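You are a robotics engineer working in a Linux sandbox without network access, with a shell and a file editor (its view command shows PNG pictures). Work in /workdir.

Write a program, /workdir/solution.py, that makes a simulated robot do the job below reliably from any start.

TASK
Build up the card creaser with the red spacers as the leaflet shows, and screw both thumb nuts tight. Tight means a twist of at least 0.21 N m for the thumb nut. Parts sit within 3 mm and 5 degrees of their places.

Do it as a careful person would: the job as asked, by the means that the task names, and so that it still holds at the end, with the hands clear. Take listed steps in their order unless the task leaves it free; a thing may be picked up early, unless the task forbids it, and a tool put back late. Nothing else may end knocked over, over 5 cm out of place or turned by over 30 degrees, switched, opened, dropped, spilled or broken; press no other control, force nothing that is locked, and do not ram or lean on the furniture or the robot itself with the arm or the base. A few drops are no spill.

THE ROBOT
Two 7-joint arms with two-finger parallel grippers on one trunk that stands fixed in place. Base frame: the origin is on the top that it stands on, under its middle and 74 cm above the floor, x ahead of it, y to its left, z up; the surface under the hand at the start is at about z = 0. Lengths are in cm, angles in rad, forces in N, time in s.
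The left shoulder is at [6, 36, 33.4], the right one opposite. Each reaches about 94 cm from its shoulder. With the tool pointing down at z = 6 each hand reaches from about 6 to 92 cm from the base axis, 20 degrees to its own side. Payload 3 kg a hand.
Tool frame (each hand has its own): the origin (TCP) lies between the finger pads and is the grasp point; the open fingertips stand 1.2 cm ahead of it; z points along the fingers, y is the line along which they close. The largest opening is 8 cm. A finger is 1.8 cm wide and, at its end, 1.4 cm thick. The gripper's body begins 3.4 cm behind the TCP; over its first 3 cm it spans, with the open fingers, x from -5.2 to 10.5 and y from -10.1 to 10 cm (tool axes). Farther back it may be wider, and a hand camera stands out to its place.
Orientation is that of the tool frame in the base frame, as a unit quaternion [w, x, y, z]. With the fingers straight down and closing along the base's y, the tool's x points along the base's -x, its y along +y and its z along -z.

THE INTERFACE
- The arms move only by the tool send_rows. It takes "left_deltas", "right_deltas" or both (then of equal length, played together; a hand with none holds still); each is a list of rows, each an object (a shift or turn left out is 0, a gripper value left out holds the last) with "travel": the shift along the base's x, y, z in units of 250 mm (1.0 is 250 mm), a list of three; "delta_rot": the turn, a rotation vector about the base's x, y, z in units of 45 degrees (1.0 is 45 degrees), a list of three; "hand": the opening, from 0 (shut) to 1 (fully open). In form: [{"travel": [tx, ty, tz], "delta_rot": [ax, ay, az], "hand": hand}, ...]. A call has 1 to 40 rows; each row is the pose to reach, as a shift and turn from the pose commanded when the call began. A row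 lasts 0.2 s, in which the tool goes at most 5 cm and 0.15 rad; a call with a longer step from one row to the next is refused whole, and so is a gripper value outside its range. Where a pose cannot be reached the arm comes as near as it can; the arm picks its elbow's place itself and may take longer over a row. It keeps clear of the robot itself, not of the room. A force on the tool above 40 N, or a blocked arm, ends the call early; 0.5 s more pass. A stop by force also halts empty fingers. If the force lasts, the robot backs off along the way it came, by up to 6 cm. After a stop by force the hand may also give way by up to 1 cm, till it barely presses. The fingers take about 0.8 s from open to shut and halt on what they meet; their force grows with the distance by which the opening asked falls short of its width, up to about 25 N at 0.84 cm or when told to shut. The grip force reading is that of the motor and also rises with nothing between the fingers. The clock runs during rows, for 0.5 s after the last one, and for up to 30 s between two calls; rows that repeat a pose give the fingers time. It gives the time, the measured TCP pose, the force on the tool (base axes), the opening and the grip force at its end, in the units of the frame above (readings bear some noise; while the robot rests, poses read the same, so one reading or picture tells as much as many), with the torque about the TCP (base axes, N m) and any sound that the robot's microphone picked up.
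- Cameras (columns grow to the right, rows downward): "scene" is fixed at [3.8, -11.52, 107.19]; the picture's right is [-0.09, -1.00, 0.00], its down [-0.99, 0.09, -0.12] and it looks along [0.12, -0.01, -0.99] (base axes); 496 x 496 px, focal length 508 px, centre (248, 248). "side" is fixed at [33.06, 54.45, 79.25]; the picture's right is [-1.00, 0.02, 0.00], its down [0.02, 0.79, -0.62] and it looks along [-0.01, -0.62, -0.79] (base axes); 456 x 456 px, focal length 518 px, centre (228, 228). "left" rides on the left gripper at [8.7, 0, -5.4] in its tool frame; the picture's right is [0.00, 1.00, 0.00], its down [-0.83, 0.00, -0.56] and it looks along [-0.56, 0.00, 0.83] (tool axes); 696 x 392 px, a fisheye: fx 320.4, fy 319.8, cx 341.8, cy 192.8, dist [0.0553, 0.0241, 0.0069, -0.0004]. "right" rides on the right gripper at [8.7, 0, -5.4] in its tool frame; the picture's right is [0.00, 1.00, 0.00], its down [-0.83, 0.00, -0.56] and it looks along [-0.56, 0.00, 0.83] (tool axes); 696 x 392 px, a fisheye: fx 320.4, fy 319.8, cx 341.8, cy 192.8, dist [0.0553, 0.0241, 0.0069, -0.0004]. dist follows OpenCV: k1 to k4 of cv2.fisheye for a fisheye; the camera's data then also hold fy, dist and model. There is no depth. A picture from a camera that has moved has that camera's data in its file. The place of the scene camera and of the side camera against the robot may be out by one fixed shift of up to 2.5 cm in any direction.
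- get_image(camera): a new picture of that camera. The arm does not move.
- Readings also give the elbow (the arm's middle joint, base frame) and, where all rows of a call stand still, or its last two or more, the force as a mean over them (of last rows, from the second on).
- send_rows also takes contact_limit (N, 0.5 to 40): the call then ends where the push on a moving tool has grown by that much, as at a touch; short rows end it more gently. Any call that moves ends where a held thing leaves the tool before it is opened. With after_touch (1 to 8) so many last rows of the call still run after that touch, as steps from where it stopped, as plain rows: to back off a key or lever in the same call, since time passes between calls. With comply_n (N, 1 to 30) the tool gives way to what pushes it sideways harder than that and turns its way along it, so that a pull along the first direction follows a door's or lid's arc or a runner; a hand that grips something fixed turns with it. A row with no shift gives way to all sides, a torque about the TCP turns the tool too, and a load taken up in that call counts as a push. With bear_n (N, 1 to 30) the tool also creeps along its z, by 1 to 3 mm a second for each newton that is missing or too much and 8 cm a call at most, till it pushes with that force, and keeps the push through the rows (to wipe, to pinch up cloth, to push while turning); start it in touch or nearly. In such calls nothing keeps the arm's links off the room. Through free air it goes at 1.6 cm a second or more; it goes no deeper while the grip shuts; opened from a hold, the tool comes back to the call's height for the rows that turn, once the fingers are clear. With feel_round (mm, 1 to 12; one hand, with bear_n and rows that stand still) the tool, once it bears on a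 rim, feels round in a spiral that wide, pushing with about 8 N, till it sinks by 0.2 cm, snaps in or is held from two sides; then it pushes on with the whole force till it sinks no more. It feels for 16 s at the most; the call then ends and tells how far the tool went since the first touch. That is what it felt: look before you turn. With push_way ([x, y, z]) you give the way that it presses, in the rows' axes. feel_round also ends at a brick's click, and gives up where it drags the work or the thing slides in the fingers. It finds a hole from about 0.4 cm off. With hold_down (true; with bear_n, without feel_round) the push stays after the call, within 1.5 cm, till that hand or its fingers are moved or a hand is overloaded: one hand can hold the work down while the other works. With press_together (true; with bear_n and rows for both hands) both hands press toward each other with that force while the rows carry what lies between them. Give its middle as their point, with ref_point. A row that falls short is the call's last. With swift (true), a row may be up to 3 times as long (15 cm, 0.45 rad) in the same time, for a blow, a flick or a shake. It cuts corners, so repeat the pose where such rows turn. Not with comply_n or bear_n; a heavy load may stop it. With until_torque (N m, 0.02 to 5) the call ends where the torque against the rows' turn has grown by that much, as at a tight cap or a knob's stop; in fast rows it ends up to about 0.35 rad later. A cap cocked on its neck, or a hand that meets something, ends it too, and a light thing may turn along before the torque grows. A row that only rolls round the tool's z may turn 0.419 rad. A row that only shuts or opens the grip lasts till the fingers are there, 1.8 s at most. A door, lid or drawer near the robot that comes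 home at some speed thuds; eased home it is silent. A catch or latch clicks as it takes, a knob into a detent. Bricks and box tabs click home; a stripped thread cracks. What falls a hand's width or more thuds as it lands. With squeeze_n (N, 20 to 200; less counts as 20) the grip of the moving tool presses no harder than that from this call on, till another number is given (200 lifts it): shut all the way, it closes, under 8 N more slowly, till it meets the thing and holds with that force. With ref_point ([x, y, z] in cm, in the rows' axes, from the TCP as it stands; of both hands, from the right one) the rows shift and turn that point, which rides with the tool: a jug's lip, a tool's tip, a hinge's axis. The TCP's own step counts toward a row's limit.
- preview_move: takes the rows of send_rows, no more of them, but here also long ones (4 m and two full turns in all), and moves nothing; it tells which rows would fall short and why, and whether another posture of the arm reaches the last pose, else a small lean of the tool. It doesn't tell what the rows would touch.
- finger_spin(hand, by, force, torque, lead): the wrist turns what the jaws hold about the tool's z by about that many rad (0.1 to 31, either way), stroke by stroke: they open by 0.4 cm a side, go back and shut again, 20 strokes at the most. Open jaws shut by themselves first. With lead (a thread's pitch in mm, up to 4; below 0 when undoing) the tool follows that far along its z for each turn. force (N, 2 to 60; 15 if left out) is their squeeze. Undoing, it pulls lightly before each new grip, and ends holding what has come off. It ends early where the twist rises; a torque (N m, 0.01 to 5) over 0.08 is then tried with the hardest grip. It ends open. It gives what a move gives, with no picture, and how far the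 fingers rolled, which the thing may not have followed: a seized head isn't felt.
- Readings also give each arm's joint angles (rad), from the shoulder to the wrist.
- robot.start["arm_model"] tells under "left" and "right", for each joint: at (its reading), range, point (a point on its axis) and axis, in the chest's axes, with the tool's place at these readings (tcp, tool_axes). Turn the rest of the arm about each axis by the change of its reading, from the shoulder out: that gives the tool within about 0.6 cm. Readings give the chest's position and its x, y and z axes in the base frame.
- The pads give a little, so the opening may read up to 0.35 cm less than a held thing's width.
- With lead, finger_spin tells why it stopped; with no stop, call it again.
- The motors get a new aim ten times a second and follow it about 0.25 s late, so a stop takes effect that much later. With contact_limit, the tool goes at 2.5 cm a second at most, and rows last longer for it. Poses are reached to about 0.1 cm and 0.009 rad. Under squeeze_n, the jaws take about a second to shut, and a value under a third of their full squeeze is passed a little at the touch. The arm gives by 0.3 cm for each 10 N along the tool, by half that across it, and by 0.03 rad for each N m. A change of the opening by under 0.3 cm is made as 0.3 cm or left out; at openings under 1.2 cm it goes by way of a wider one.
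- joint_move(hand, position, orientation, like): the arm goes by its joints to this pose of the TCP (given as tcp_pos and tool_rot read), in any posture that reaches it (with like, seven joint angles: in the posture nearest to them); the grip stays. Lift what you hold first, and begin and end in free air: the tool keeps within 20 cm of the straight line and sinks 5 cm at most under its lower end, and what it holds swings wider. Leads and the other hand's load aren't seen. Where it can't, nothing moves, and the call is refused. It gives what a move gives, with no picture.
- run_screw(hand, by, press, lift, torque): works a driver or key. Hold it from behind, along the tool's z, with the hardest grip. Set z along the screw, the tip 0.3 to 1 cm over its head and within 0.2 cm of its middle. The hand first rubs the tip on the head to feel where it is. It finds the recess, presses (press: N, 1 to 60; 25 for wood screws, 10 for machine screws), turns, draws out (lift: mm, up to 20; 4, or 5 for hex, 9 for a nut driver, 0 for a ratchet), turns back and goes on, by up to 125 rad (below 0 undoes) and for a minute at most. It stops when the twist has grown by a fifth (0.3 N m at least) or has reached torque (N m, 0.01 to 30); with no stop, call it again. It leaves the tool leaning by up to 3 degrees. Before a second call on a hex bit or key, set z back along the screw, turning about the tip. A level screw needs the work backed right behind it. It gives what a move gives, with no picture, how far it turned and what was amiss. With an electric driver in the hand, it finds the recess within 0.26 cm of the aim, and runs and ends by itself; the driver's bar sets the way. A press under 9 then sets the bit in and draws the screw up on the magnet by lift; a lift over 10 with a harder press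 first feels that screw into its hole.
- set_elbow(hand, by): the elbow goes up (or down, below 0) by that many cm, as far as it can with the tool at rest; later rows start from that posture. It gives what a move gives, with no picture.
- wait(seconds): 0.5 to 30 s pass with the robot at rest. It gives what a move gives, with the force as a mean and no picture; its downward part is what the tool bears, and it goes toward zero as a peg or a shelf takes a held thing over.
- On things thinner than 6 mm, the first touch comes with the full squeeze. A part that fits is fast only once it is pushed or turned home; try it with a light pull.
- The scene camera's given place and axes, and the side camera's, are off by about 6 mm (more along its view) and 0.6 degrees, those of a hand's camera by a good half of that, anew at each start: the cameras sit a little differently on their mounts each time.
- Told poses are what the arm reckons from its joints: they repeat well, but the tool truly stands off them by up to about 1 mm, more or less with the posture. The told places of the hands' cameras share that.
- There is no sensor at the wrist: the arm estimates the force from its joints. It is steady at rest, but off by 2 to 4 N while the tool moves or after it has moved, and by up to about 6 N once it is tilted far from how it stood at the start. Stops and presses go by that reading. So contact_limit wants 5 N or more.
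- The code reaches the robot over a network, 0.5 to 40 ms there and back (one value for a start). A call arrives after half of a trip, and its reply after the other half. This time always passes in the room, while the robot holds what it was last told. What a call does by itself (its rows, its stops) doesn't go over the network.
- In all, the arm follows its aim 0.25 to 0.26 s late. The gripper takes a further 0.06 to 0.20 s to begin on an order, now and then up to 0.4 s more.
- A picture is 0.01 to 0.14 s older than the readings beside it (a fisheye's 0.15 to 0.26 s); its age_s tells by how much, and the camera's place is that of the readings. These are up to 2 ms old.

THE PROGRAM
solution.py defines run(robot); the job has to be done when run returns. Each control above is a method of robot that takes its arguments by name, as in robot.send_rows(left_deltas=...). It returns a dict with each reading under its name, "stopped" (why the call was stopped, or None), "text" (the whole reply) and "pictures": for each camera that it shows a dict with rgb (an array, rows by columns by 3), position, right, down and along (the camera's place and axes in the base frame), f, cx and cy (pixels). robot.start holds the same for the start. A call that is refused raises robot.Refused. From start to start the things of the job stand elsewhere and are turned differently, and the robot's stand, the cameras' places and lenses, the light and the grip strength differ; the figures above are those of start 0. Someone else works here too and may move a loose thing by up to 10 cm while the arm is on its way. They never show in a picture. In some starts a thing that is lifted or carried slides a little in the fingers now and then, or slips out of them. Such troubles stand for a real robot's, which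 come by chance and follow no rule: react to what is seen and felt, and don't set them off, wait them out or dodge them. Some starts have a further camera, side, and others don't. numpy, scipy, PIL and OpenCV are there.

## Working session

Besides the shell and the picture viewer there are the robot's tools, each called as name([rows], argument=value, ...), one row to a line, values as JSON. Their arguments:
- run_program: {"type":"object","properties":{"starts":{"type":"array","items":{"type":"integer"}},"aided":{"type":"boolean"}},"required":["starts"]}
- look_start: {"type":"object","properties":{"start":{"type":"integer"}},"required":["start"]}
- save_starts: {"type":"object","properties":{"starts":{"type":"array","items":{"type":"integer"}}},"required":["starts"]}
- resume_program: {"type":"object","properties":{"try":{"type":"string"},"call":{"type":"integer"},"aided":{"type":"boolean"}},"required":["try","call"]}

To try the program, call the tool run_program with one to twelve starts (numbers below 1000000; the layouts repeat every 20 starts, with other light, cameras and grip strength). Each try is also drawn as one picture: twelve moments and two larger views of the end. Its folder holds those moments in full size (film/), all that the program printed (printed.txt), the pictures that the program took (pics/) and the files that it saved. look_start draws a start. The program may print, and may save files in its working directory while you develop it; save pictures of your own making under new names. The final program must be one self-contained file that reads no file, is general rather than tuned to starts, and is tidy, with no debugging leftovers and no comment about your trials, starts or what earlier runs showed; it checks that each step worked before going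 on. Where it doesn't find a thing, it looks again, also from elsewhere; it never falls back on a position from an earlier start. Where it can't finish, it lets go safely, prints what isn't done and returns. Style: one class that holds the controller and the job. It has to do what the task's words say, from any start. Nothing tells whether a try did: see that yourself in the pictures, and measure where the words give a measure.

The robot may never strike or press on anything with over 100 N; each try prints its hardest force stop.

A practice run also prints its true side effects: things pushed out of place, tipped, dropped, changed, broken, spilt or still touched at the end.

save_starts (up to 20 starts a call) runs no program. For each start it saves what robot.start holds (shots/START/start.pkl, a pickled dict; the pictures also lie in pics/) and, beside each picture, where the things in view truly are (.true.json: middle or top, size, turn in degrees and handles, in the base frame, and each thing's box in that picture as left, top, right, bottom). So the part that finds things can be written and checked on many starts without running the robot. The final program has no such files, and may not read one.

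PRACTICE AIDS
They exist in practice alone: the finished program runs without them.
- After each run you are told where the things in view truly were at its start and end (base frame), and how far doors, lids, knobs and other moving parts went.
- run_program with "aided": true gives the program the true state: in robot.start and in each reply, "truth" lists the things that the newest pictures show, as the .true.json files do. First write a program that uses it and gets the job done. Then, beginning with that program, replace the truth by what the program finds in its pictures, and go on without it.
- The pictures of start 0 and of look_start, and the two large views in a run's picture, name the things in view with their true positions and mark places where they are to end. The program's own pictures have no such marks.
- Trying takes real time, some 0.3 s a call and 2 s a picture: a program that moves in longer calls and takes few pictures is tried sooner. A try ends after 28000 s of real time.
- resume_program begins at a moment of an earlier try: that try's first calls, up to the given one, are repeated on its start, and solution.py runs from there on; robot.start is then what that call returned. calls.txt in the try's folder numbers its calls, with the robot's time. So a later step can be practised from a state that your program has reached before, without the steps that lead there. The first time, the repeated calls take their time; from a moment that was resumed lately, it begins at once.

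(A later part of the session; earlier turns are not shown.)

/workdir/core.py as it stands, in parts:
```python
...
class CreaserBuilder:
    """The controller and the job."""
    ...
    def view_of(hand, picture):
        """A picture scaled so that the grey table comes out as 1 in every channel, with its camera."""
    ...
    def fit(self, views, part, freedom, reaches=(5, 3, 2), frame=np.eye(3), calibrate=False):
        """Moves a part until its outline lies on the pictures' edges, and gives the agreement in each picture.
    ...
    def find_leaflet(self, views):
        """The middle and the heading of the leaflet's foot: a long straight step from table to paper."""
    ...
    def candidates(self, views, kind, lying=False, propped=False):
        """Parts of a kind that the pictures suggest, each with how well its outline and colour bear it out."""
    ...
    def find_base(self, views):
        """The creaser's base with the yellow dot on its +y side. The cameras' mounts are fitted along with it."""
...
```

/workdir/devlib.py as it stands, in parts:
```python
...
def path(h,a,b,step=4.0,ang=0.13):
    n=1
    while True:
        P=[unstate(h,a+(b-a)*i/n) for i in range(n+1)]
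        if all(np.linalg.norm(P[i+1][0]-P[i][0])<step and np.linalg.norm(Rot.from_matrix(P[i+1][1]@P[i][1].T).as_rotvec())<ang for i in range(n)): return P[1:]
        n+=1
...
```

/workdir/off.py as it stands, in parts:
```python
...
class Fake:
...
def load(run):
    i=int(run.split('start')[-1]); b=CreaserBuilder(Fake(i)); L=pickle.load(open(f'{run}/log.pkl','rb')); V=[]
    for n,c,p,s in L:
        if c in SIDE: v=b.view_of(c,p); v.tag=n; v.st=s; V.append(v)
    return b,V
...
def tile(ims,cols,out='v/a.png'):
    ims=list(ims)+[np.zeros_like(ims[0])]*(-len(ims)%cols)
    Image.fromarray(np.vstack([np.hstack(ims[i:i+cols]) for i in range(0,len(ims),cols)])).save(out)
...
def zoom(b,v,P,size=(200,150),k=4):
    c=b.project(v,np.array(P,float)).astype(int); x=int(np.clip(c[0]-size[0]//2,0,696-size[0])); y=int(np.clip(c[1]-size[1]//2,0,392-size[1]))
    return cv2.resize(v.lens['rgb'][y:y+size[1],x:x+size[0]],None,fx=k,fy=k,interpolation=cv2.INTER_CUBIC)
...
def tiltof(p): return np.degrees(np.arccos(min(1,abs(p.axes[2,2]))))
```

```bash
cd /workdir && cat src/20_vision.py
```

```text
    # ---------------------------------------------------------------- seeing

    def look(self, hand):
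        """A picture from a hand's camera, taken at rest."""
        self.call("wait", seconds=0.5)
        return self.view_of(hand, self.call("get_image", camera=hand)["pictures"][hand])

    @staticmethod
    def view_of(hand, picture):
        """A picture scaled so that the grey table comes out as 1 in every channel, with its camera."""
        image = picture["rgb"].astype(np.float32)
        pixels = image[::4, ::4].reshape(-1, 3)
        grey = pixels[(np.ptp(pixels, axis=1) < 0.22 * pixels.max(1)) & (pixels.max(1) > 0.5 * np.median(pixels))]
        axes = Rotation.from_matrix(np.transpose([picture["right"], picture["down"], picture["along"]])).as_matrix()
        return Record(hand=hand, lens=picture, image=image / np.median(grey if len(grey) else pixels + 1, 0),
                      origin=np.array(picture["position"], float), axes=axes)

    def eye(self, view):
        """Where the camera truly was, given the measured error of its mount."""
        mount = self.mounts[view.hand]
        return view.origin + view.axes @ mount[:3], view.axes @ self.turn(mount[3:], 1.0)

    def project(self, view, points):
        origin, axes = self.eye(view)
        local, lens = (points - origin) @ axes, view.lens
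        off_axis = np.hypot(local[..., 0], local[..., 1]) + 1e-9
        angle = np.minimum(np.arctan2(off_axis, local[..., 2]), 1.5)
        scale = angle * np.polyval([*lens["dist"][::-1], 1], angle * angle) / off_axis
        return local[..., :2] * scale[..., None] * [lens["f"], lens["fy"]] + [lens["cx"], lens["cy"]]

    @staticmethod
    def sample(image, pixels):
        return cv2.remap(image, pixels.astype(np.float32), None, cv2.INTER_LINEAR, borderMode=cv2.BORDER_REPLICATE)

    @staticmethod
    def inside(view, pixels, margin=3):
        return np.all((pixels > margin) & (pixels < np.array(view.image.shape[1::-1]) - 1 - margin), axis=-1)

    @staticmethod
    def likeness(image, colour):
        """How well each pixel has a colour, from 0 to 1. Steel is grey, so it goes by brightness."""
        red, green, blue = np.moveaxis(image, -1, 0)
        light = (red + green + blue) / 3 + 0.1
        tint = (np.maximum(np.maximum(red, green), blue) - np.minimum(np.minimum(red, green), blue)) / light
        if colour == "steel":
            return np.clip(np.log(light) + 0.7, 0, 1.2)
        if colour == "grey":
            return np.clip(2.5 - 7 * tint, 0, 1)
        if colour == "black":
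            return np.clip(3.5 - 5 * light, 0, 1) * np.clip(2.5 - 7 * tint, 0, 1)
        excess, full = {"yellow": (np.minimum(red - blue, 1.6 * (green - blue)), 0.7), "red": (red - 1.6 * green, 0.5),
                        "blue": (blue - red, 0.7), "green": (np.minimum(green - red, 2 * (green - blue)), 0.3)}[colour]
        return np.clip(1.5 * excess / light / full - 0.3, 0, 1)

    @staticmethod
    def ring_edges(centre, radius, faces=((0, 1), (0, 1)), count=36):
        """A level circle: points, tangents, and the normals of the two faces that meet there (outward, upward)."""
        angles = np.arange(count) * 2 * np.pi / count
        outward = np.c_[np.cos(angles), np.sin(angles), np.zeros(count)]
        normals = [out * outward + up * UP for out, up in faces]
        return np.hstack([centre + radius * outward, np.cross(UP, outward), *normals])

    @staticmethod
    def box_edges(half_x, half_y, height):
        """The long edges of a box's top and foot, in the same form."""
        edges = []
        for outward, along in [((1, 0, 0), (0, 1, 0)), ((0, 1, 0), (1, 0, 0))]:
            for side in (1, -1):
                size = np.array([half_x, half_y, 0])
                for share in np.linspace(-0.88, 0.88, int(1.5 * size @ along) + 6):
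                    point = size * (side * np.array(outward) + share * np.array(along))
                    edges += [[*point + level * height / 2 * UP, *along, *level * UP, *side * np.array(outward)]
                              for level in (1, -1)]
        return np.array(edges)

    def outline(self, kind):
        """The edges of a part or of the base about its middle, and how much each counts where it is no silhouette."""
        if kind == "base":
            rim = self.box_edges(*PLATE)
            marks = [([DOT.x, y, PLATE[2] / 2], DOT.radius) for y in (SHAFT_Y, -SHAFT_Y)]
            marks += [([0, y, SCREW.z - PLATE[2] / 2], SCREW.radius) for y in (SCREW.y, -SCREW.y)]
            groups = [(rim[rim[:, 2] > 0], 0)] + [(self.ring_edges(*mark, count=14), 1) for mark in marks]
        elif kind == "bridge":
            shape = KINDS[kind]
            groups = [(self.box_edges(shape.reach, shape.radius, shape.height), CREASE)]
            groups += [(self.ring_edges([x, 0, shape.height / 2], shape.bore, count=14), 1)
                       for x in (SHAFT_Y, -SHAFT_Y)]
        else:
            half = np.array(PROFILES[kind])
            corners = np.vstack([half, half[::-1] * [1, -1]])
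            normals = (np.roll(corners, -1, 0) - corners)[:, ::-1] * [-1, 1]
            groups = [(self.ring_edges(z * UP, radius, (normals[k - 1], normals[k]), 48 if radius > 1 else 24), CREASE)
                      for k, (radius, z) in enumerate(corners)]
            for z in np.linspace(-0.75, 0.75, int(5 * half[-1, 1])) * half[-1, 1]:
                wall = self.ring_edges(z * UP, half[-1, 0], ((1, 0), (1, 0)), 72)
                outward, sideways = wall[:, 6:9], wall[:, 3:6] * np.tan(np.pi / 72)
                groups.append((np.c_[wall[:, :3], np.tile(UP, (72, 1)), outward + sideways, outward - sideways], 0))
        edges = np.vstack([np.c_[edges, np.full(len(edges), counts)] for edges, counts in groups])
        return Record(kind=kind, edges=edges)

    def visible_edges(self, outline, eye):
        """The points of an outline that the body itself does not hide from an eye, and how much each counts."""
        edges = outline.edges
        facing = [np.sum((eye - edges[:, :3]) * edges[:, k:k + 3], 1) > 0 for k in (6, 9)]
        counts = np.where(facing[0] ^ facing[1], 1, (facing[0] & facing[1]) * edges[:, 12])
        edges, counts = edges[counts > 0], counts[counts > 0]
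        if outline.kind in PROFILES:
            rays = eye - edges[:, :3]
            rays /= np.linalg.norm(rays, axis=1, keepdims=True)
            points = edges[:, None, :3] + np.geomspace(0.08, 5, 14)[:, None] * rays[:, None]
            radius, z = np.hypot(points[..., 0], points[..., 1]), np.abs(points[..., 2])
            radii, levels = np.transpose(PROFILES[outline.kind])
            inner = np.interp(z, levels[:2], radii[:2])
            outer = np.interp(z, levels[:1:-1], radii[:1:-1])
            free = ~np.any((z < levels[1] - 0.01) & (radius > inner + 0.01) & (radius < outer - 0.01), 1)
            edges, counts = edges[free], counts[free]
        return edges, counts

    def match_edges(self, view, outline, centre, axes, reach, slack=1):
        """Seeks the picture's edge across each visible point of an outline. reach and slack are in pixels."""
        edges, counts = self.visible_edges(outline, (self.eye(view)[0] - centre) @ axes)
        pixels = self.project(view, edges[:, :3] @ axes.T + centre)
        along = self.project(view, (edges[:, :3] + 0.01 * edges[:, 3:6]) @ axes.T + centre) - pixels
        along /= np.linalg.norm(along, axis=1, keepdims=True) + 1e-12
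        across = along[:, ::-1] * [-1, 1]
        offsets = np.arange(-round(2 * reach) - 4, round(2 * reach) + 5) / 2
        lines = pixels[:, None] + across[:, None] * offsets[:, None]
        profile = sum(self.sample(view.image, lines + along[:, None] * k) for k in (-1, 0, 1)) / 3
        contrast = np.linalg.norm(profile[:, 4:] - profile[:, :-4], axis=2)
        before, middle, after = contrast[:, :-4], contrast[:, 2:-2], contrast[:, 4:]
        worth = np.where((middle >= before) & (middle >= after), middle, 0) / (1 + (offsets[4:-4] / reach) ** 2)
        best = np.arange(len(pixels)), worth.argmax(1)
        bend = np.minimum(before[best] - 2 * middle[best] + after[best], -1e-6)
        shift = offsets[4:-4][best[1]] + np.clip(0.5 * (before[best] - after[best]) / bend, -0.5, 0.5)
        framed = self.inside(view, pixels, reach + 2)
        found = framed & (worth[best] > EDGE_CONTRAST)
        agreeing = found & (np.abs(shift) < slack)
        return Record(points=edges[found, :3], pixels=(pixels + across * shift[:, None])[found], across=across[found],
                      weight=(counts * np.minimum(1, middle[best] / (3 * EDGE_CONTRAST)))[found],
                      agreement=counts ** 2 @ agreeing / (counts ** 2 @ np.maximum(framed, 0.5)))

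    def fit(self, views, part, freedom, reaches=(5, 3, 2), frame=np.eye(3), calibrate=False):
        """Moves a part until its outline lies on the pictures' edges, and gives the agreement in each picture.

        freedom tells how far it may shift along and turn about the axes of a frame. With calibrate the
        cameras' mounts are fitted along with it.
        """
        outline = self.outline(part.kind)
        spread = np.r_[freedom, calibrate * np.tile([0.4] * 3 + [0.007] * 3, 2)]
        free = spread > 0

        def placed(unknowns):
            values = np.zeros(len(spread))
            values[free] = unknowns * spread[free]
            if calibrate:
                self.mounts = dict(zip(SIDE, values[6:].reshape(2, 6)))
            return part.centre + frame @ values[:3], self.turn(frame @ values[3:6], 1.0) @ part.axes

        def misfit(unknowns, matches):
            centre, axes = placed(unknowns)
            errors = [0.3 * unknowns]
            for view, match in zip(views, matches):
                offsets = self.project(view, match.points @ axes.T + centre) - match.pixels
                errors.append(match.weight * np.sum(offsets * match.across, 1))
            return np.concatenate(errors)

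        unknowns = np.zeros(free.sum())
        for reach in reaches:
            matches = [self.match_edges(view, outline, *placed(unknowns), reach) for view in views]
            unknowns = least_squares(misfit, unknowns, args=(matches,), loss="cauchy", f_scale=reach / 5, max_nfev=8).x
        centre, axes = placed(unknowns)
        agreement = [self.match_edges(view, outline, centre, axes, 2).agreement for view in views]
        return Record(kind=part.kind, centre=centre, axes=axes, agreement=np.array(agreement))

    def colour_share(self, view, part):
        """How well a part has its colour in a picture: on its upper face, at its middle or at an end of the bridge."""
        shape = KINDS[part.kind]
        face = self.ring_edges(np.sign(part.axes[2, 2]) * shape.height / 2 * UP, 0.75 * shape.radius, count=16)[:, :3]
        end = [shape.reach - shape.radius, 0, 0]
        points = part.centre + np.array([face, face * [0.4, 0.4, 0], face + end, face - end]) @ part.axes.T
        colours = self.sample(view.image, self.project(view, points))
        return self.likeness(colours, "grey" if shape.colour == "steel" else shape.colour).mean(1).max()

    def merit(self, view, part, slack=1):
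        """How well a picture bears a part out, by its outline and its colour."""
        agreement = self.match_edges(view, self.outline(part.kind), part.centre, part.axes, 2, slack).agreement
        return agreement * min(1, self.colour_share(view, part) / 0.6)

    def seek(self, view, part, freedom, shifts, frame=np.eye(3)):
        """The best fit of a part in one picture from close by, from several first guesses."""
        guesses = [Record(kind=part.kind, centre=part.centre + frame @ shift, axes=part.axes) for shift in shifts]
        fits = [self.fit([view], guess, freedom, (7, 4, 2), frame) for guess in guesses]
        best = max(fits, key=lambda fit: fit.agreement[0])
        best.merit = self.merit(view, best, CHAMFER_SLACK)
        return best

    @staticmethod
    def upright(part):
        return abs(part.axes[2, 2]) > 0.995

    @classmethod
    def levelled(cls, axes):
        """Axes that nearly stand on an end, set plumb."""
        return cls.turn(np.cross(axes[:, 2], UP * np.sign(axes[2, 2])), 1.0) @ axes

    @classmethod
    def bearing(cls, part):
        """The heading of the bridge's length, or that in which a round part leans."""
        if part.kind == "bridge":
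            return cls.heading(part.axes[:, 0])
        return 0.0 if cls.upright(part) else cls.heading(part.axes[:, 2])

    def floor(self, points):
        """The height of what lies under points: the table or the base's plate."""
        if self.base is None:
            return np.zeros(points.shape[:-1])
        local = (points[..., :2] - self.base.centre[:2]) @ self.base.axes[:2, :2]
        return PLATE[2] * np.all(np.abs(local) < PLATE[:2], axis=-1)

    def plan_view(self, view, colour, height):
        """A picture's likeness to a colour as seen from above at a height, and which cells the picture covers."""
        pixels = self.project(view, np.dstack([GRID, self.floor(GRID) + height]))
        image = self.likeness(view.image, colour)
        if colour == "green" and self.base is not None:
            corners = np.array([[x, y, z] for x in (1, -1) for y in (1, -1) for z in (0.5, -0.5)])
            for size in (PLATE + 0.1, [1.4, SCREW.y + 1.3, PLATE[2]]):
                box = self.project(view, corners * size @ self.base.axes.T + self.base.centre)
                cv2.fillConvexPoly(image, cv2.convexHull(np.int32(box)), 0)
        return self.sample(image, pixels), self.inside(view, pixels)

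    @staticmethod
    def stencil(half_length, half_width, yaw, bore=None):
        """Weights that answer to a rectangle, or to a ring with a bore, against what lies round it."""
        span = np.arange(-int(np.hypot(half_length, half_width) / CELL) - 4, 0.5) * CELL
        x, y = np.meshgrid(*[np.r_[span, -span[-2::-1]]] * 2, indexing="ij")
        if bore is None:
            beyond = np.maximum(abs(x * np.cos(yaw) + y * np.sin(yaw)) - half_length,
                                abs(y * np.cos(yaw) - x * np.sin(yaw)) - half_width)
        else:
            beyond = np.hypot(x, y) - half_length
        body, hole = beyond < -0.1, np.hypot(x, y) < (bore or 0) - 0.1
        body &= np.hypot(x, y) >= (bore or 0)
        border = (beyond > 0.1) & (beyond < 0.6)
        share = 0.35 if hole.any() else 0
        return body / body.sum() - (1 - share) * border / border.sum() - share * hole / max(1, hole.sum())

    def peaks(self, views, colour, height, stencils, threshold):
        """Where a stencil answers in two pictures at once: place and stencil's number, the most widely seen first."""
        plans = [self.plan_view(view, colour, height) for view in views]
        scores, support = [], []
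        for stencil in stencils:
            answers = np.sort([cv2.filter2D(plan, -1, stencil) * covered for plan, covered in plans], 0)
            scores.append(answers[-2:].mean(0))
            support.append(scores[-1] + 3 * answers[(len(views) - 1) // 2:].mean(0))
        best, support = np.max(scores, 0), np.max(support, 0)
        cells = zip(*np.nonzero((best > threshold) & (best == cv2.dilate(best, np.ones((11, 11))))))
        return [(GRID[cell], np.argmax([score[cell] for score in scores]))
                for cell in sorted(cells, key=lambda cell: -support[cell])]
```

```bash
cd /workdir && cat off.py; echo ------; cat devlib.py | head -80; echo -----; cat t60.py; ls runs/072_start271/pics | grep json | tr '\n' ' ' | cut -c1-2500
```

```text
import pickle,glob,numpy as np,cv2,time
from core import *
from PIL import Image
np.set_printoptions(precision=2,suppress=True,linewidth=170)
NAME={'steel collar':'collar','creasing wheel':'wheel','rubber roller':'roller','long spacer':'spacer','short spacer':'short spacer','shaft bridge':'bridge','thumb nut':'nut'}
class Fake:
    def __init__(s,i): s.start=pickle.load(open(f'/workdir/shots/{i%20}/start.pkl','rb'))
def load(run):
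    i=int(run.split('start')[-1]); b=CreaserBuilder(Fake(i)); L=pickle.load(open(f'{run}/log.pkl','rb')); V=[]
    for n,c,p,s in L:
        if c in SIDE: v=b.view_of(c,p); v.tag=n; v.st=s; V.append(v)
    return b,V
def truths(V):
    T=[]
    for v in V:
        for t in v.st.get('truth',[]):
            if not any(u['name']==t['name'] and np.allclose(u['centre'],t['centre'],atol=.5) for u in T): T.append(t)
    return T
def draw(b,v,parts,box=None,k=3):
    im=cv2.resize(v.lens['rgb'],None,fx=k,fy=k,interpolation=cv2.INTER_CUBIC)
    for p in parts:
        m=b.match_edges(v,b.outline(p.kind),p.centre,p.axes,2)
        for P,col,r in((b.project(v,m.points@p.axes.T+p.centre),(255,0,255),18),(m.pixels,(0,255,255),12)):
            for q in P: cv2.circle(im,tuple((((q+.5)*k-.5)*16).astype(int)),r,col,-1,cv2.LINE_AA,4)
    if box is not None:
        c=b.project(v,parts[0].centre).astype(int); x=int(np.clip(c[0]-box[0]//2,0,696-box[0])); y=int(np.clip(c[1]-box[1]//2,0,392-box[1])); im=im[y*k:(y+box[1])*k,x*k:(x+box[0])*k]
    return im
def tile(ims,cols,out='v/a.png'):
    ims=list(ims)+[np.zeros_like(ims[0])]*(-len(ims)%cols)
    Image.fromarray(np.vstack([np.hstack(ims[i:i+cols]) for i in range(0,len(ims),cols)])).save(out)
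SURV=sorted(glob.glob('runs/01[34]_start*'))
def load2(run):
    b,V=load(run); b.mounts=V[-1].st['info']['mounts']; b.base=V[-1].st['info']['base']; return b,V
def zoom(b,v,P,size=(200,150),k=4):
    c=b.project(v,np.array(P,float)).astype(int); x=int(np.clip(c[0]-size[0]//2,0,696-size[0])); y=int(np.clip(c[1]-size[1]//2,0,392-size[1]))
    return cv2.resize(v.lens['rgb'][y:y+size[1],x:x+size[0]],None,fx=k,fy=k,interpolation=cv2.INTER_CUBIC)
def surv(n):
    run,P,snap,T=pickle.load(open(f'/workdir/surv/{n}.pkl','rb')); b=CreaserBuilder(Fake(int(run.split('start')[-1]))); vars(b).update(snap); b.held=None
    for t in T: t['kind']=NAME[t['name']]; t['c']=np.array(t['centre'],float); t['tl']=min(t['tilt'],180-t['tilt'])
    return b,[b.view_of(c,p) for c,p in P],T
def tiltof(p): return np.degrees(np.arccos(min(1,abs(p.axes[2,2]))))
------
import numpy as np, pickle
from scipy.spatial.transform import Rotation as Rot
def q2R(q): return Rot.from_quat([q[1],q[2],q[3],q[0]]).as_matrix()
def R2q(R):
    x,y,z,w=Rot.from_matrix(R).as_quat(); return [float(w),float(x),float(y),float(z)]
DOWN=np.diag([-1.,1,-1])
def ori(yaw,tilt=0):
    # tilt>0: camera side goes up ; degrees
    return Rot.from_euler('z',yaw,degrees=True).as_matrix()@Rot.from_euler('y',tilt,degrees=True).as_matrix()@DOWN
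class Dev:
    def __init__(s,robot):
        s.r=robot; s.st=robot.start; s.n=0; s.log=[]
    def pose(s,h): return np.array(s.st[h+'_tcp_pos'],float),q2R(s.st[h+'_tool_rot'])
    def upd(s,r):
        s.st={**s.st,**r}
        pass
        return r
    def move(s,h,p,R=None,hand=None,step=4.0,**kw):
        p0,R0=s.pose(h); p=np.array(p,float)
        if R is None: R=R0
        rv=Rot.from_matrix(R@R0.T).as_rotvec()
        n=int(max(1,np.ceil(np.linalg.norm(p-p0)/step),np.ceil(np.linalg.norm(rv)/0.14)))
        rows=[]
        for i in range(1,n+1):
            row={'travel':list((p-p0)*i/n/25),'delta_rot':list(rv*i/n/(np.pi/4))}
            if hand is not None: row['hand']=hand
            rows.append(row)
        r=s.upd(s.r.send_rows(**{h+'_deltas':rows},**kw))
        p1,R1=s.pose(h)
        e=np.linalg.norm(p1-p); a=np.linalg.norm(Rot.from_matrix(R@R1.T).as_rotvec())
        pass
        return r
    def pic(s,c,name=None):
        r=s.r.get_image(camera=c); pic=r['pictures'][c]
        s.log.append((name,c,pic,{k:v for k,v in {**s.st,**r}.items() if k!='pictures'}))
        return pic
    def save(s): pickle.dump(s.log,open('log.pkl','wb'))
SH={'left':np.array([6,36.]),'right':np.array([6,-36.])}; SG={'left':1,'right':-1}
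def wrap(a): return (a+180)%360-180
def polar(h,p): d=np.array(p[:2])-SH[h]; return np.hypot(*d),np.degrees(np.arctan2(d[1],d[0]))
def yawtilt(R):
    yaw=np.degrees(np.arctan2(-R[0,1],R[1,1])); M=Rot.from_euler('z',-yaw,degrees=True).as_matrix()@R@DOWN
    return yaw,np.degrees(np.arctan2(M[0,2],M[0,0]))
def state(h,p,yaw,tilt):
    r,az=polar(h,p); return np.array([r,az,p[2],wrap(SG[h]*(yaw-az)+45)-45,tilt])
def unstate(h,s):
    return np.r_[SH[h]+s[0]*np.array([np.cos(np.radians(s[1])),np.sin(np.radians(s[1]))]),s[2]],ori(s[1]+SG[h]*s[3],s[4])
def path(h,a,b,step=4.0,ang=0.13):
    n=1
    while True:
        P=[unstate(h,a+(b-a)*i/n) for i in range(n+1)]
        if all(np.linalg.norm(P[i+1][0]-P[i][0])<step and np.linalg.norm(Rot.from_matrix(P[i+1][1]@P[i][1].T).as_rotvec())<ang for i in range(n)): return P[1:]
        n+=1
def rows(p0,R0,P):
    return [{'travel':list((p-p0)/25),'delta_rot':list(Rot.from_matrix(R@R0.T).as_rotvec()/(np.pi/4))} for p,R in P]
def go(d,h,p,yaw,tilt=0):
    p0,R0=d.pose(h); P=path(h,state(h,p0,*yawtilt(R0)),state(h,p,yaw,tilt))
    while P:
        c,P=P[:22],P[22:]
        if not P: c=c+[c[-1]]*2
        p0,R0=d.pose(h); r=d.upd(d.r.send_rows(**{h+'_deltas':rows(p0,R0,c)}))
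    e=np.linalg.norm(d.pose(h)[0]-p)
    if e>0.4: print('SHORT',h,p,yaw,d.pose(h)[0],[l for l in r['text'].split('\n') if 'reach' in l])
    return r
def shot(d,h,name):
    d.upd(d.r.wait(seconds=0.5)); return d.pic(h,name)
def brief(d,h,tag,r=None):
    s=d.st; extra=[l for l in s['text'].split('\n') if not l.startswith(('left_','right_','chest','t:','left joints','right joints'))]
    print(tag,s['t'],s[h+'_tcp_pos'],'F',s[h+'_force'],'Tz',s[h+'_torque'][2],'o',s[h+'_opening'],s[h+'_grip_force'],[e[:60] for e in extra if 'so far' not in e])
def grip(d,h,o,**kw):
    return d.upd(d.r.send_rows(**{h+'_deltas':[{'hand':o/8}]},**kw))
def near(d,name,xy):
    return min([t for t in d.st['truth'] if name in t['name']],key=lambda t:np.hypot(t['centre'][0]-xy[0],t['centre'][1]-xy[1]))
-----
from off import *
import sys,core_before32 as old
N=len(glob.glob('surv/*.pkl')); k=int(sys.argv[1])
for n in range(k,N,2):
    try: b,V,T=surv(n)
    except Exception as e: continue
    t=[t for t in T if t['kind']=='bridge']
    if not t or b.leaflet is None: continue
    res=[]
    for propped in (False,True):
        for p in b.candidates(V,'bridge',False,propped): res.append((round(float(p.rank),2),round(float(p.merit),2),round(float(np.linalg.norm(p.centre-t[0]['c'])),1),int(propped)))
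    res.sort(reverse=True); good=[r for r in res if r[2]<.5]; bad=[r for r in res if r[2]>=.5]
    print(n,t[0]['c'],'good',good[:1],'bad',bad[:1],'!!' if (not good or (bad and bad[0][0]>good[0][0]-.15) or good[0][1]<.68) else '',flush=True)
000_left.json 000_right.json 000_scene.json 000_side.json 007_right.json 011_right.json 014_right.json 020_left.json 024_left.json 028_left.json 031_left.json 035_left.json 038_left.json 042_left.json 045_left.json 049_left.json 052_left.json 060_right.json 063_right.json 067_right.json 070_right.json 074_right.json 077_right.json 081_right.json 091_right.json 096_right.json 099_right.json 1001_left.json 1007_right.json 1010_right.json 1014_right.json 102_right.json 115_right.json 127_right.json 132_right.json 135_right.json 138_right.json 151_right.json 161_right.json 166_right.json 169_right.json 174_right.json 183_right.json 186_right.json 194_left.json 198_left.json 202_left.json 208_left.json 216_left.json 219_left.json 225_left.json 229_left.json 232_left.json 239_left.json 247_left.json 250_left.json 255_left.json 260_left.json 263_left.json 269_left.json 277_left.json 280_left.json 284_left.json 289_left.json 292_left.json 298_left.json 306_left.json 309_left.json 317_right.json 321_right.json 324_right.json 329_right.json 337_right.json 340_right.json 346_right.json 351_right.json 354_right.json 357_right.json 368_right.json 374_right.json 378_right.json 381_right.json 387_right.json 395_right.json 398_right.json 405_left.json 410_left.json 413_left.json 419_left.json 426_left.json 430_left.json 437_right.json 441_right.json 444_right.json 449_right.json 457_right.json 460_right.json 469_left.json 473_left.json 476_left.json 480_left.json 489_left.json 493_left.json 497_left.json 500_left.json 508_right.json 511_right.json 514_right.json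 519_left.json 522_left.json 525_left.json 529_left.json 532_left.json 536_left.json 542_right.json 545_right.json 549_right.json 554_left.json 557_left.json 560_left.json 565_right.json 568_right.json 571_right.json 575_right.json 578_right.json 582_right.json 588_left.json 591_left.json 595_left.json 600_right.json 603_right.json 606_right.json 611_left.json 614_left.json 617_left.json 621_left.json 624_left.json 628_left.json 634_right.json 637_right.json 641_right.json 646_left.json 649_left.json 652_left.json 657_right.json 660_right.json 663_right.json 667_right.json 670_right.json 674_right.json 680_left.json 683_left.json 687_left.json 692_left.json 695_left.json 698_left.json 703_right.json 706_right.json 709_right.json 713_right.json 716_right.json 720_right.json 726_left.json 729_left.json 733_left.json 738_left.json 741_left.json 744_left.json 749_right.json 752_right.json 755_right.json 758_right.json 
```

```bash
cd /workdir && cat src/30_plan.py
```

```text
    # ---------------------------------------------------------------- planning

    @staticmethod
    def part_balls(part):
        """Small balls that line a part's skin."""
        shape = KINDS[part.kind]
        if part.kind == "bridge":
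            rim = [(x, y) for x in np.linspace(-1, 1, 12) * (shape.reach - 0.4) for y in (-1.1, 0, 1.1)]
        else:
            angles = np.linspace(0, 2 * np.pi, int(8 * shape.radius), endpoint=False)
            rim = (shape.radius - 0.4) * np.c_[np.cos(angles), np.sin(angles)]
        levels = np.linspace(1, -1, int(shape.height / 1.1) + 1) * (shape.height / 2 - 0.4)
        points = np.array([(x, y, z) for x, y in rim for z in levels]) @ part.axes.T + part.centre
        return np.c_[points, np.full(len(points), 0.5)]

    def room_balls(self, without=None, finished=False):
        """Balls that cover the leaflet, the walls, the loose parts and the creaser, as it is or when finished."""
        if self.leaflet is None:
            return np.zeros((0, 4))
        sheet = [(LEAFLET.lean * z + 0.5, y, z) for z in np.linspace(0.5, LEAFLET.height, 12)
                 for y in np.linspace(-1, 1, 19) * LEAFLET.half_width]
        plate = [(x, y, 0.3) for x in np.linspace(-1, 1, 10) * (PLATE[0] - 0.4)
                 for y in np.linspace(-1, 1, 15) * (PLATE[1] - 0.4)]
        plate += [(x, side * y, -0.4) for side in (1, -1) for x in (-0.8, 0, 0.8) for y in (8.0, 8.7, 9.4)]
        shafts = [self.shaft(side) + z * UP for side in (0, 1) for z in np.arange(SHAFT_TIP - PLATE[2] - 0.7, 0, -0.8)]
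        walls = [self.leaflet.foot + [WALL.behind + WALL.radius, 0, 20],
                 self.base.centre + [0, -WALL.right - WALL.radius, 20]]
        groups = [(sheet @ self.leaflet.axes.T + self.leaflet.foot, 1.3), (np.array(walls), WALL.radius),
                  (plate @ self.base.axes.T + self.base.centre, 0.5), (np.array(shafts), 0.8)]
        parts = [part for part in self.parts if part is not without]
        parts += [seat for seat in self.seats if seat.filled or finished]
        return np.vstack([np.c_[points, np.full(len(points), radius)] for points, radius in groups]
                         + [self.part_balls(part) for part in parts])

    def load_boxes(self, hand):
        """What a hand holds, as a box in its tool frame."""
        if self.held is None or self.held.hand != hand:
            return []
        balls = self.part_balls(self.held)
        return [np.c_[balls[:, :3].min(0) - 0.5, balls[:, :3].max(0) + 0.5].ravel()]

    def lay_out_seats(self):
        """Lists the places of all parts on the shafts, in the leaflet's order."""
        height = 0.0
        for kinds in STEPS:
            for side, kind in enumerate(kinds):
                sides = (side,) if len(kinds) == 2 else (0, 1)
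                foot = np.mean([self.shaft(k) for k in sides], 0) + height * UP
                self.seats.append(Record(kind=kind, sides=sides, centre=foot + KINDS[kind].height / 2 * UP,
                                         axes=self.base.axes @ self.turn(UP, np.pi / 2), filled=False))
            height += KINDS[kinds[0]].height

    def fitting_axes(self, hand):
        """The tool over a shaft: its jaws close across the row of shafts, its camera is on the arm's own side."""
        yaw = self.heading(self.base.axes[:, 0])
        return self.tool_axes((yaw + np.pi / 2) % np.pi - np.pi / 2 - SIDE[hand] * np.pi / 2)

    def serves(self, hand, side):
        """Whether a hand can work on a shaft with room to spare."""
        places = self.shaft(side) * [1, 1, 0] + np.outer([SHAFT_TIP - 3, SHAFT_TIP + 6.5], UP)
        joints, reached = self.inverse(hand, places, np.array([self.fitting_axes(hand)] * 2))
        low, high = np.transpose(self.arms[hand]["range"])
        return reached.all() and np.minimum(joints - low, high - joints).min() > 0.1

    def fitters(self, sides=(0, 1)):
        """The hands that serve all of the given shafts."""
        return [hand for hand in SIDE if all((hand, side) in self.aims for side in sides)]

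    @classmethod
    def least_height(cls, tilt):
        """How low the TCP may go with fingertips and gripper clear of the table."""
        return max(PAD.ahead * np.cos(tilt) + PAD.half_width * abs(np.sin(tilt)) + 0.15,
                   0.5 - (CORNERS @ cls.tool_axes(0, tilt)[2]).min())

    @staticmethod
    def level_tilt(axes):
        """The tool's tilt at which a part stands on an end, given the part's axes in the tool frame."""
        return np.arctan(-axes[0, 2] / axes[2, 2])

    @staticmethod
    def width(kind, axes):
        """A part's width between the jaws, given its axes in the tool frame."""
        return KINDS[kind].height if abs(axes[1, 2]) > 0.7 else 2 * KINDS[kind].radius

    @staticmethod
    def stance(kind, up):
        """How a part rests whose axis has this upward share."""
        return LYING if abs(up) < 0.995 else UPSIDE_DOWN if kind == "nut" and up < 0 else STANDING

    @classmethod
    def best_rest(cls, kind, axes):
        """The best stance that the tool can give a part with these axes in the tool frame, and its tilt for that."""
        if abs(axes[1, 2]) > 0.7:
            return LYING, 0.0
        quarters = np.arange(-4, 5) * np.pi / 2
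        tilts = np.arctan2(axes[0, 2], -axes[2, 2]) + quarters
        return min((cls.stance(kind, np.cos(quarter)), tilt) for quarter, tilt in zip(quarters, tilts)
                   if RELEASE_TILTS[0] - SAFE_LEAN < tilt < RELEASE_TILTS[-1] + SAFE_LEAN)

    def fallen_choices(self, part, tilts):
        """Ways to take a part that lies or leans, across its axis or from end to end."""
        shape = KINDS[part.kind]
        choices = []
        for quarter, tilt in product(range(0, 4, 2 if part.kind == "bridge" else 1), tilts):
            yaw = self.bearing(part) + quarter * np.pi / 2
            axes = self.tool_axes(yaw, tilt).T @ part.axes
            if part.kind == "bridge":
                holds = [part.centre + shift * part.axes[:, 0] for shift in BRIDGE_HOLDS]
            elif quarter % 2:
                holds = [part.centre] if abs(axes[1, 2]) > 0.95 else []
            else:
                holds = [part.centre - np.sign(axes[2, 2]) * max(0, shape.height / 2 - 1.1) * part.axes[:, 2]]
            choices += [(hold + lift * UP, yaw, tilt) for hold in holds for lift in (0.1, 0.35, 0.6, 0.85)
                        if hold[2] + lift > self.least_height(tilt)]
        return choices

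    @classmethod
    def bite(cls, shape, shift, height, tilt):
        """How much of a standing part's side the pads cover, with the TCP at a height and shifted off its middle."""
        side = (np.outer(np.arange(0.01, shape.height, 0.02) - height, UP) - [shift, 0, 0]) @ cls.tool_axes(0, tilt)
        return 0.02 * np.sum((np.abs(side[:, 0]) < PAD.half_width) & (side[:, 2] < PAD.ahead))

    def grip_choices(self, part, search):
        """Ways to take a part, as low as the table allows: for each the TCP, the tool's yaw and its tilt."""
        if not self.upright(part):
            return self.fallen_choices(part, search.tilts)
        shape = KINDS[part.kind]
        yaws, shifts = np.linspace(0, 2 * np.pi, search.headings, endpoint=False), search.shifts
        if part.kind == "bridge":
            yaws, shifts = self.bearing(part) + np.array([0, np.pi]), [0] if search is FROM_ABOVE else BRIDGE_HOLDS
        foot = part.centre - shape.height / 2 * UP
        choices = []
        for tilt, shift, lift in product(search.tilts, shifts, search.lifts):
            height = lift + max(self.least_height(tilt), shape.grip)
            off = 0 if part.kind == "bridge" else shift - np.sign(shift) * search.pinch
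            if self.bite(shape, off, height, tilt) > (WHEEL_BITE if part.kind == "wheel" else LEAST_BITE):
                choices += [(foot + [shift * np.cos(yaw), shift * np.sin(yaw), height], yaw, tilt) for yaw in yaws]
        return choices

    def workable(self, hand, choices, width, balls, swing=0.0, aside=0.0, skew=0.0, least=(0, 0)):
        """Those of the choices that a hand reaches without touching anything, the best first.

        With aside or skew the jaws open wider and stand off to one side or askew: closing draws the part into line.
        """
        places, yaws, tilts = map(np.array, zip(*choices))
        axes = self.tool_axes(yaws + skew, tilts)
        shift = aside * (WIDEST - JAW_PLAY - width) / 2
        places, opening = places + shift * axes[:, :, 1], WIDEST if skew else width + JAW_PLAY + 2 * abs(shift)
        backs = places - APPROACH * axes[:, :, 2]
        guards, for_arm = self.obstacles(hand, balls[:0], self.parked[self.other(hand)])
        things = np.vstack([balls, self.trunk_balls()])
        near = [group[np.linalg.norm(group[:, :3] - places.mean(0), axis=1) - group[:, 3] < 24]
                for group in (things, guards)]
        keep, gaps = np.arange(len(places)), np.full((len(places), 2), np.inf)
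        for share, k in product((0, 0.25, 0.6, 1), (1, 0)):
            stops = places[keep] + share * (backs - places)[keep]
            gaps[keep, k] = np.minimum(gaps[keep, k], self.hand_gap(stops, axes[keep], opening, near[k]))
            keep = np.flatnonzero((gaps > least).all(1))
            if not len(keep):
                return []
        low, reached_low = self.inverse(hand, places[keep], axes[keep], swing)
        high, reached_high = self.inverse(hand, backs[keep], axes[keep], start=low)
        for_arm = np.vstack([for_arm, balls[balls[:, 2] + balls[:, 3] > 3]])
        arm_gaps = np.minimum(self.arm_gap(hand, low, for_arm), self.arm_gap(hand, high, for_arm))
        spare = np.minimum(gaps[keep].min(1), arm_gaps)
        slack = np.abs(np.array([low, high])[..., None] - self.arms[hand]["range"]).min((0, 2, 3))
        off_middle = np.linalg.norm(places[keep, :2] - np.median(places[:, :2], 0), axis=1)
        scores = (np.minimum(spare, 1.5) + 4 * np.minimum(spare, 0) + 3 * np.minimum(slack, 0.3)
                  - 0.8 * np.abs(tilts[keep]) - 0.08 * np.abs(high[:, 6] + 0.6) - 0.1 * off_middle
                  - 0.5 * (places[keep, 2] - places[:, 2].min()) - 0.5 * abs(aside) - abs(skew))
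        ways = [Record(hand=hand, place=places[k], axes=axes[k], yaw=yaws[k], tilt=tilts[k], skew=skew, width=width,
                       opening=opening, joints=high[n], gap=spare[n], guard=gaps[k, 1], score=scores[n])
                for n, k in enumerate(keep) if arm_gaps[n] > least[0] and reached_low[n] and reached_high[n]]
        return sorted(ways, key=lambda way: -way.score)

    def grips(self, part, hands, search=FROM_ABOVE, finished=False, bettering=True):
        """Workable grips on a part, the best first: those that end in a better stance, or else the others."""
        balls = self.room_balls(without=part, finished=finished)
        stance = self.stance(part.kind, part.axes[2, 2])
        if any(search.skews) and part.kind != "bridge":
            return []
        by_width = {}
        for choice in self.grip_choices(part, search):
            axes = self.tool_axes(*choice[1:]).T @ part.axes
            if bettering == (stance == STANDING or self.best_rest(part.kind, axes)[0] < stance):
                by_width.setdefault(self.width(part.kind, axes), []).append(choice)
        grips = [grip for hand, width, *manner in product(hands, by_width, search.swings, search.asides, search.skews)
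                 for grip in self.workable(hand, by_width[width], width, balls, *manner, search.least)]
        return sorted((grip for grip in grips if not self.like_turned_down(grip)), key=lambda grip: -grip.score)

    def like_turned_down(self, grip):
        """Whether this grip failed before, or two others by the same arm in the same lean."""
        alike = [bad for bad in self.turned_down
                 if grip.hand == bad.hand and np.linalg.norm(grip.place - bad.place) < 1.5
                 and abs(grip.tilt - bad.tilt) < 0.1 and abs(grip.joints[2] - bad.joints[2]) < 0.2]
        return len(alike) > 1 or any(np.abs(grip.axes - bad.axes).max() < 0.4 for bad in alike)

    def ready(self, part, finished=False):
        """Whether a part stands where a hand that serves both shafts can take it from straight above."""
        return self.stance(part.kind, part.axes[2, 2]) == STANDING and bool(
            self.grips(part, self.fitters(), finished=finished))

    def turnable(self, part, gap, finished=False):
        """Whether a plain grip that leads to a better stance has this much room to spare."""
        return any(grip.gap > gap for grip in self.grips(part, SIDE, WIDER_SEARCHES[0], finished))

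    def granted(self, grip):
        """Whether the robot, which guards its own body, lets a hand get to a grip in some posture."""
        if grip.guard > 1:
            return True
        self.make_way_for(grip.hand)
        text = self.preview(grip.hand, self.rows(grip.hand, grip.place, grip.axes, step=400, roll=4))
        return "every row is in reach" in text or "another posture" in text

    def awkward_grip(self, part, finished=False):
        """The best grip by either hand, sought ever more widely until one leaves ample room.

        A part that can be turned where it lies is not merely moved.
        """
        best = None
        for searches in (WIDER_SEARCHES, LAST_SEARCHES):
            for bettering, search in product((True, False), searches):
                if best is None or (best.gap < AMPLE_GAP and searches is WIDER_SEARCHES
                                    and (bettering or not self.turnable(part, AMPLE_GAP / 2, finished))):
                    grips = self.grips(part, SIDE, search, finished, bettering)[:60]
                    better = [grip for grip in grips if best is None or grip.score > best.score]
                    best = next(filter(self.granted, better), best)
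        return best

    def push_choices(self, part, heading):
        """Poses of the open hand with one fingertip on the table behind a part, as seen along a heading."""
        along, across, _ = self.turn(UP, heading).T
        rear = ((self.part_balls(part)[:, :3] - part.centre) @ along).min() - 0.5 - PAD.half_width
        yaws = heading + np.linspace(0, 2 * np.pi, PUSH_SEARCH.headings, endpoint=False)
        choices = []
        for tilt, side, shift, stand_off in product(PUSH_SEARCH.tilts, (1, -1), PUSH_SEARCH.shifts, STAND_OFFS):
            tips = self.tool_axes(yaws, tilt) @ [0, side * (WIDEST + FINGER[0][0]) / 2, PAD.ahead / 2]
            places = (part.centre + (rear - stand_off) * along + shift * across - tips) * [1, 1, 0]
            choices += [(place + self.least_height(tilt) * UP, yaw, tilt) for place, yaw in zip(places, yaws)]
        return choices

    def pushes(self, part, track, others):
        """Workable ways to push a part along a track, found by following them back from its end to its start."""
        heading, width, found = self.heading(track[-1]), WIDEST - JAW_PLAY, []
        ends = [(place + track[-1], yaw, tilt) for place, yaw, tilt in self.push_choices(part, heading)]
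        for hand, swing in product(SIDE, PUSH_SEARCH.swings):
            choices = ends
            for balls in [others] * (len(track) - 1) + [np.vstack([others, self.part_balls(part)])]:
                ways = choices and self.workable(hand, choices, width, balls, swing, least=PUSH_SEARCH.least)
                choices = [(way.place - track[1], way.yaw, way.tilt) for way in ways]
            found += [way for way in ways if not self.like_turned_down(way)]
        for way in found:
            way.stroke, way.score = track[-1], way.score + 0.5 * np.cos(4 * (way.yaw - heading))
        return found

    def ease(self, part, shift):
        """The most room that a grip would have to spare if a part were shifted."""
        centre, part.centre = part.centre, part.centre + shift
        grips = [grip for better in (True, False) for grip in self.grips(part, SIDE, FINE_SEARCH, bettering=better)]
        part.centre = centre
        return max((grip.gap for grip in grips), default=-0.5)

    def best_push(self, part):
        """The push that takes a part away from what hems it in, to where it is easiest to take, if there is one."""
        others, skin = self.room_balls(without=part), self.part_balls(part)[:, :3]
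        solid = np.vstack([others, self.trunk_balls()])
        ranked = []
        for length, heading in product(STROKES, np.linspace(0, 2 * np.pi, 24, endpoint=False)):
            track = np.outer(np.linspace(0, length, 7), self.turn(UP, heading)[:, 0])
            gaps = [(np.linalg.norm(skin[:, None] + step - solid[:, :3], axis=2) - solid[:, 3]).min() for step in track]
            room = self.free_room((part.centre + track)[:, :2], others)
            if min(gaps) < min(gaps[0], 0.5) - 0.15 or room[-1] < room[0] + 0.3:
                continue
            pushes = self.pushes(part, track, others)
            if pushes:
                worth = 3 * min(self.ease(part, track[-2]), 0.8) + min(room[-1], 6)
                ranked += [(worth + 0.5 * push.score, push) for push in pushes]
        ranked.sort(key=lambda pair: -pair[0])
        return next(filter(self.granted, [push for _, push in ranked[:60]]), None)

    def release(self):
        """How to let go of the held part so that it settles most gently in the best stance that it can be given."""
        held, shape = self.held, KINDS[self.held.kind]
        stance, rest = self.best_rest(held.kind, held.axes)
        balls = self.part_balls(held)[:, :3]
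        ways = []
        for tilt in RELEASE_TILTS[np.abs(RELEASE_TILTS - rest) < SAFE_LEAN]:
            axes = self.tool_axes(0, tilt)
            height = max(0.4 - (balls @ axes[2]).min(), self.least_height(tilt))
            ways.append((height + axes[2] @ held.centre + abs(tilt - rest), tilt, height, axes @ held.centre))
        _, tilt, height, offset = min(ways, key=lambda way: way[0])
        axes = self.tool_axes(0, rest) @ held.axes
        if stance != LYING:
            axes = self.levelled(axes)
        return Record(tilt=tilt, height=height, offset=offset * [1, 1, 0], axes=axes,
                      middle=shape.radius if stance == LYING else shape.height / 2)

    def free_room(self, spots, balls):
        """How far spots on the table are from anything that stands on it or hangs low over it."""
        solid = np.vstack([balls, self.trunk_balls()])
        solid = solid[solid[:, 2] - solid[:, 3] < 12]
        return (np.linalg.norm(spots[:, None] - solid[:, :2], axis=2) - solid[:, 3]).min(1)

    def open_spot(self):
        """A way to put the held part on a free spot where it is easy to take, and the part as it will rest there."""
        held, release = self.held, self.release()
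        balls = self.room_balls()
        spots = self.base.centre[:2] + np.mgrid[-10:24:2, -44:45:2].reshape(2, -1).T
        room = self.free_room(spots, balls) - KINDS[held.kind].reach
        stretch = {hand: np.abs(np.linalg.norm(spots - self.parked[hand][1, :2], axis=1) - 52) for hand in SIDE}
        stretch = np.maximum(np.min([stretch[hand] for hand in self.fitters()], 0), stretch[held.hand])
        worth = (np.minimum(room, 4.5) - 0.3 * np.maximum(stretch - 14, 0)
                 - 0.02 * np.linalg.norm(spots - self.pose(held.hand)[0][:2], axis=1))
        makeshifts = []
        for spot in [spots[k] for k in np.argsort(-worth) if room[k] > 2][:80:2]:
            choices = [(np.r_[spot, release.height] - self.turn(UP, yaw) @ release.offset, yaw, release.tilt)
                       for yaw in np.arange(12) * np.pi / 6]
            ways = self.workable(held.hand, choices, held.width, balls)
            for way in [way for way in ways if not self.like_turned_down(way)][:4]:
                moved = Record(kind=held.kind, centre=np.r_[spot, release.middle],
                               axes=self.turn(UP, way.yaw) @ release.axes)
                if way.gap > AMPLE_GAP and self.handy(moved):
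                    return way, moved
                makeshifts.append((way, moved))
        if not makeshifts:
            self.turned_down = []
            raise Setback(f"there is no free spot for the {held.kind}")
        return max(makeshifts, key=lambda makeshift: makeshift[0].gap)

    def handy(self, part):
        """Whether a part is ready to be fitted or, if it does not stand as it should, is easy to turn."""
        if self.stance(part.kind, part.axes[2, 2]) == STANDING:
            return self.ready(part, finished=True)
        return self.turnable(part, AMPLE_GAP)
```

```bash
cd /workdir && export OMP_NUM_THREADS=1 && cat > pics.py <<'E'
import json,glob,os,numpy as np
from PIL import Image
from off import *
def views(b,run,lo=1,hi=10**6):
    V=[]
    for f in glob.glob(f'{run}/pics/*_left.json')+glob.glob(f'{run}/pics/*_right.json'):
        n,h=os.path.basename(f)[:-5].split('_'); n=int(n)
        if lo<=n<=hi:
            p=json.load(open(f)); p['rgb']=np.array(Image.open(f[:-5]+'.png').convert('RGB')); v=b.view_of(h,p); v.tag=n; V.append(v)
    return sorted(V,key=lambda v:v.tag)
E
cat > t72.py <<'E'
from pics import *
run='runs/072_start271'
b=CreaserBuilder(Fake(271)); V=views(b,run,1,81)
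for v in V: print(v.tag,v.hand,v.origin)
b.base=b.find_base(V[:6]); b.leaflet=b.find_leaflet(V[:6])
b.base=b.fit(V,b.base,[1,1,0,0,0,.1],(24,16,10,6,4,2,2),calibrate=True); b.leaflet=b.find_leaflet(V[:6])
print(b.base,b.leaflet)
pickle.dump((b.base,b.leaflet,b.mounts),open('cal271.pkl','wb'))
for v in views(b,run,470,640): print(v.tag,v.hand,v.origin)
E
python3 t72.py
```

```text
7 right [ 29.66 -24.1   41.98]
11 right [33.62 -6.04 40.81]
14 right [20.    1.65 42.05]
20 left [29.63 24.   41.95]
24 left [33.64  5.93 40.72]
28 left [19.99 -1.7  41.93]
31 left [23.45  8.34 30.88]
35 left [23.47  8.36 22.71]
38 left [23.44  2.63 30.92]
42 left [23.48  2.67 22.71]
45 left [32.1  -3.19 24.38]
49 left [23.47  5.47 24.41]
52 left [14.78 -3.18 24.37]
60 right [23.47 -8.97 31.02]
63 right [23.48 -9.02 22.82]
67 right [ 23.5  -14.69  31.03]
70 right [ 23.47 -14.66  22.78]
74 right [14.78 -3.19 24.53]
77 right [ 23.47 -11.81  24.5 ]
81 right [32.11 -3.15 24.48]
namespace(kind='base', centre=array([23.45, -3.1 ,  0.7 ]), axes=array([[ 1., -0.,  0.],
       [ 0.,  1.,  0.],
       [ 0.,  0.,  1.]]), agreement=array([0.98, 0.51, 0.8 , 0.87, 0.81, 0.77, 0.67, 0.72, 0.62, 0.53, 0.69, 0.64, 0.73, 0.65, 0.45, 0.7 , 0.71, 0.41, 0.56, 0.39])) namespace(score=np.float32(0.14988382), foot=array([46.6, -3. ,  0. ]), axes=array([[ 1.  , -0.02,  0.  ],
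       [ 0.02,  1.  ,  0.  ],
       [ 0.  ,  0.  ,  1.  ]]))
473 left [ 18.54 -15.15   5.29]
476 left [ 18.54 -15.15   5.29]
480 left [ 19.19 -14.11  12.15]
489 left [ 28.73 -13.8   12.16]
493 left [ 25.58 -12.94  13.63]
497 left [ 25.63 -12.94   6.66]
500 left [ 25.63 -12.94   6.65]
508 right [ 29.73 -24.08  42.1 ]
511 right [33.58 -6.08 40.8 ]
514 right [19.98  1.66 42.  ]
519 left [29.66 23.96 41.96]
522 left [33.65  5.99 40.7 ]
525 left [19.96 -1.67 41.93]
529 left [12.95 -1.48 40.76]
532 left [36.41  1.99 44.5 ]
536 left [48.16 39.96 40.06]
542 right [13.02  1.35 40.83]
545 right [36.38 -2.06 44.59]
549 right [ 48.12 -40.06  40.15]
554 left [29.69 24.   41.97]
557 left [33.63  6.01 40.72]
560 left [19.98 -1.63 41.91]
565 right [ 29.73 -24.05  42.02]
568 right [33.59 -6.06 40.82]
571 right [19.95  1.58 42.03]
575 right [13.05  1.29 40.8 ]
578 right [36.47 -2.05 44.58]
582 right [ 48.12 -40.04  40.17]
588 left [13.03 -1.44 40.73]
591 left [36.38  1.98 44.47]
595 left [48.15 39.99 40.02]
600 right [ 29.64 -24.05  42.01]
603 right [33.63 -6.09 40.82]
606 right [20.06  1.63 42.04]
611 left [29.66 23.93 42.  ]
614 left [33.64  5.95 40.7 ]
617 left [19.98 -1.72 42.  ]
621 left [13.   -1.46 40.73]
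624 left [36.41  1.97 44.51]
628 left [48.12 39.94 40.02]
634 right [12.95  1.31 40.83]
637 right [36.43 -2.06 44.58]
```

```bash
cd /workdir && export OMP_NUM_THREADS=1 && cat > t73.py <<'E'
from pics import *
run='runs/072_start271'
b=CreaserBuilder(Fake(271)); b.base,b.leaflet,b.mounts=pickle.load(open('cal271.pkl','rb'))
V=views(b,run,505,550)
T=np.array([19.6,-18.9,1.4])
tile([zoom(b,v,T,(100,75),3) for v in V],4)
for W in (V[:6],V):
  print(len(W))
  res=[]
  for lying,propped in product((False,True),(False,True)):
    for p in b.candidates(W,'collar',lying,propped): res.append((round(float(p.rank),2),round(float(p.merit),2),np.round(p.centre,1),round(tiltof(p)),lying,propped))
  res.sort(key=lambda r:-r[0])
  for r in res[:8]: print(r)
  print('near',[r for r in res if np.linalg.norm(r[2]-T)<2])
E
python3 t73.py
```

```text
6
(0.63, 0.64, array([ 19.6, -19. ,   1.4]), 90, True, False)
(0.6, 0.76, array([ 20.3, -19. ,   1. ]), 72, True, True)
(0.58, 0.73, array([ 20.2, -19. ,   1.1]), 71, False, True)
(0.47, 0.55, array([-1.1,  4.4,  1.4]), 90, True, False)
(0.46, 0.6, array([ 6. , 27.9,  1.4]), 90, True, False)
(0.46, 0.56, array([17.8, -1.7,  1.4]), 90, True, False)
(0.44, 0.61, array([-3.7, -3.3,  4.1]), 69, True, True)
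(0.43, 0.49, array([19.6, -5.8,  2.8]), 90, True, False)
near [(0.63, 0.64, array([ 19.6, -19. ,   1.4]), 90, True, False), (0.6, 0.76, array([ 20.3, -19. ,   1. ]), 72, True, True), (0.58, 0.73, array([ 20.2, -19. ,   1.1]), 71, False, True)]
12
(0.44, 0.56, array([23.4,  5.3,  0.6]), 0, False, False)
(0.42, 0.63, array([  6.4, -27.8,   1.4]), 90, True, False)
(0.39, 0.49, array([  6.9, -10. ,   0.6]), 0, False, False)
(0.38, 0.45, array([ 23.8, -11.9,   1.4]), 90, True, False)
(0.36, 0.57, array([ 19.8, -10. ,   1.2]), 74, False, True)
(0.35, 0.62, array([  6.3, -27.3,   1.3]), 59, True, True)
(0.34, 0.65, array([ 6.6, 25.4,  2.1]), 56, True, True)
(0.33, 0.4, array([ 23.5, -11.3,   0.6]), 0, False, False)
near []
```

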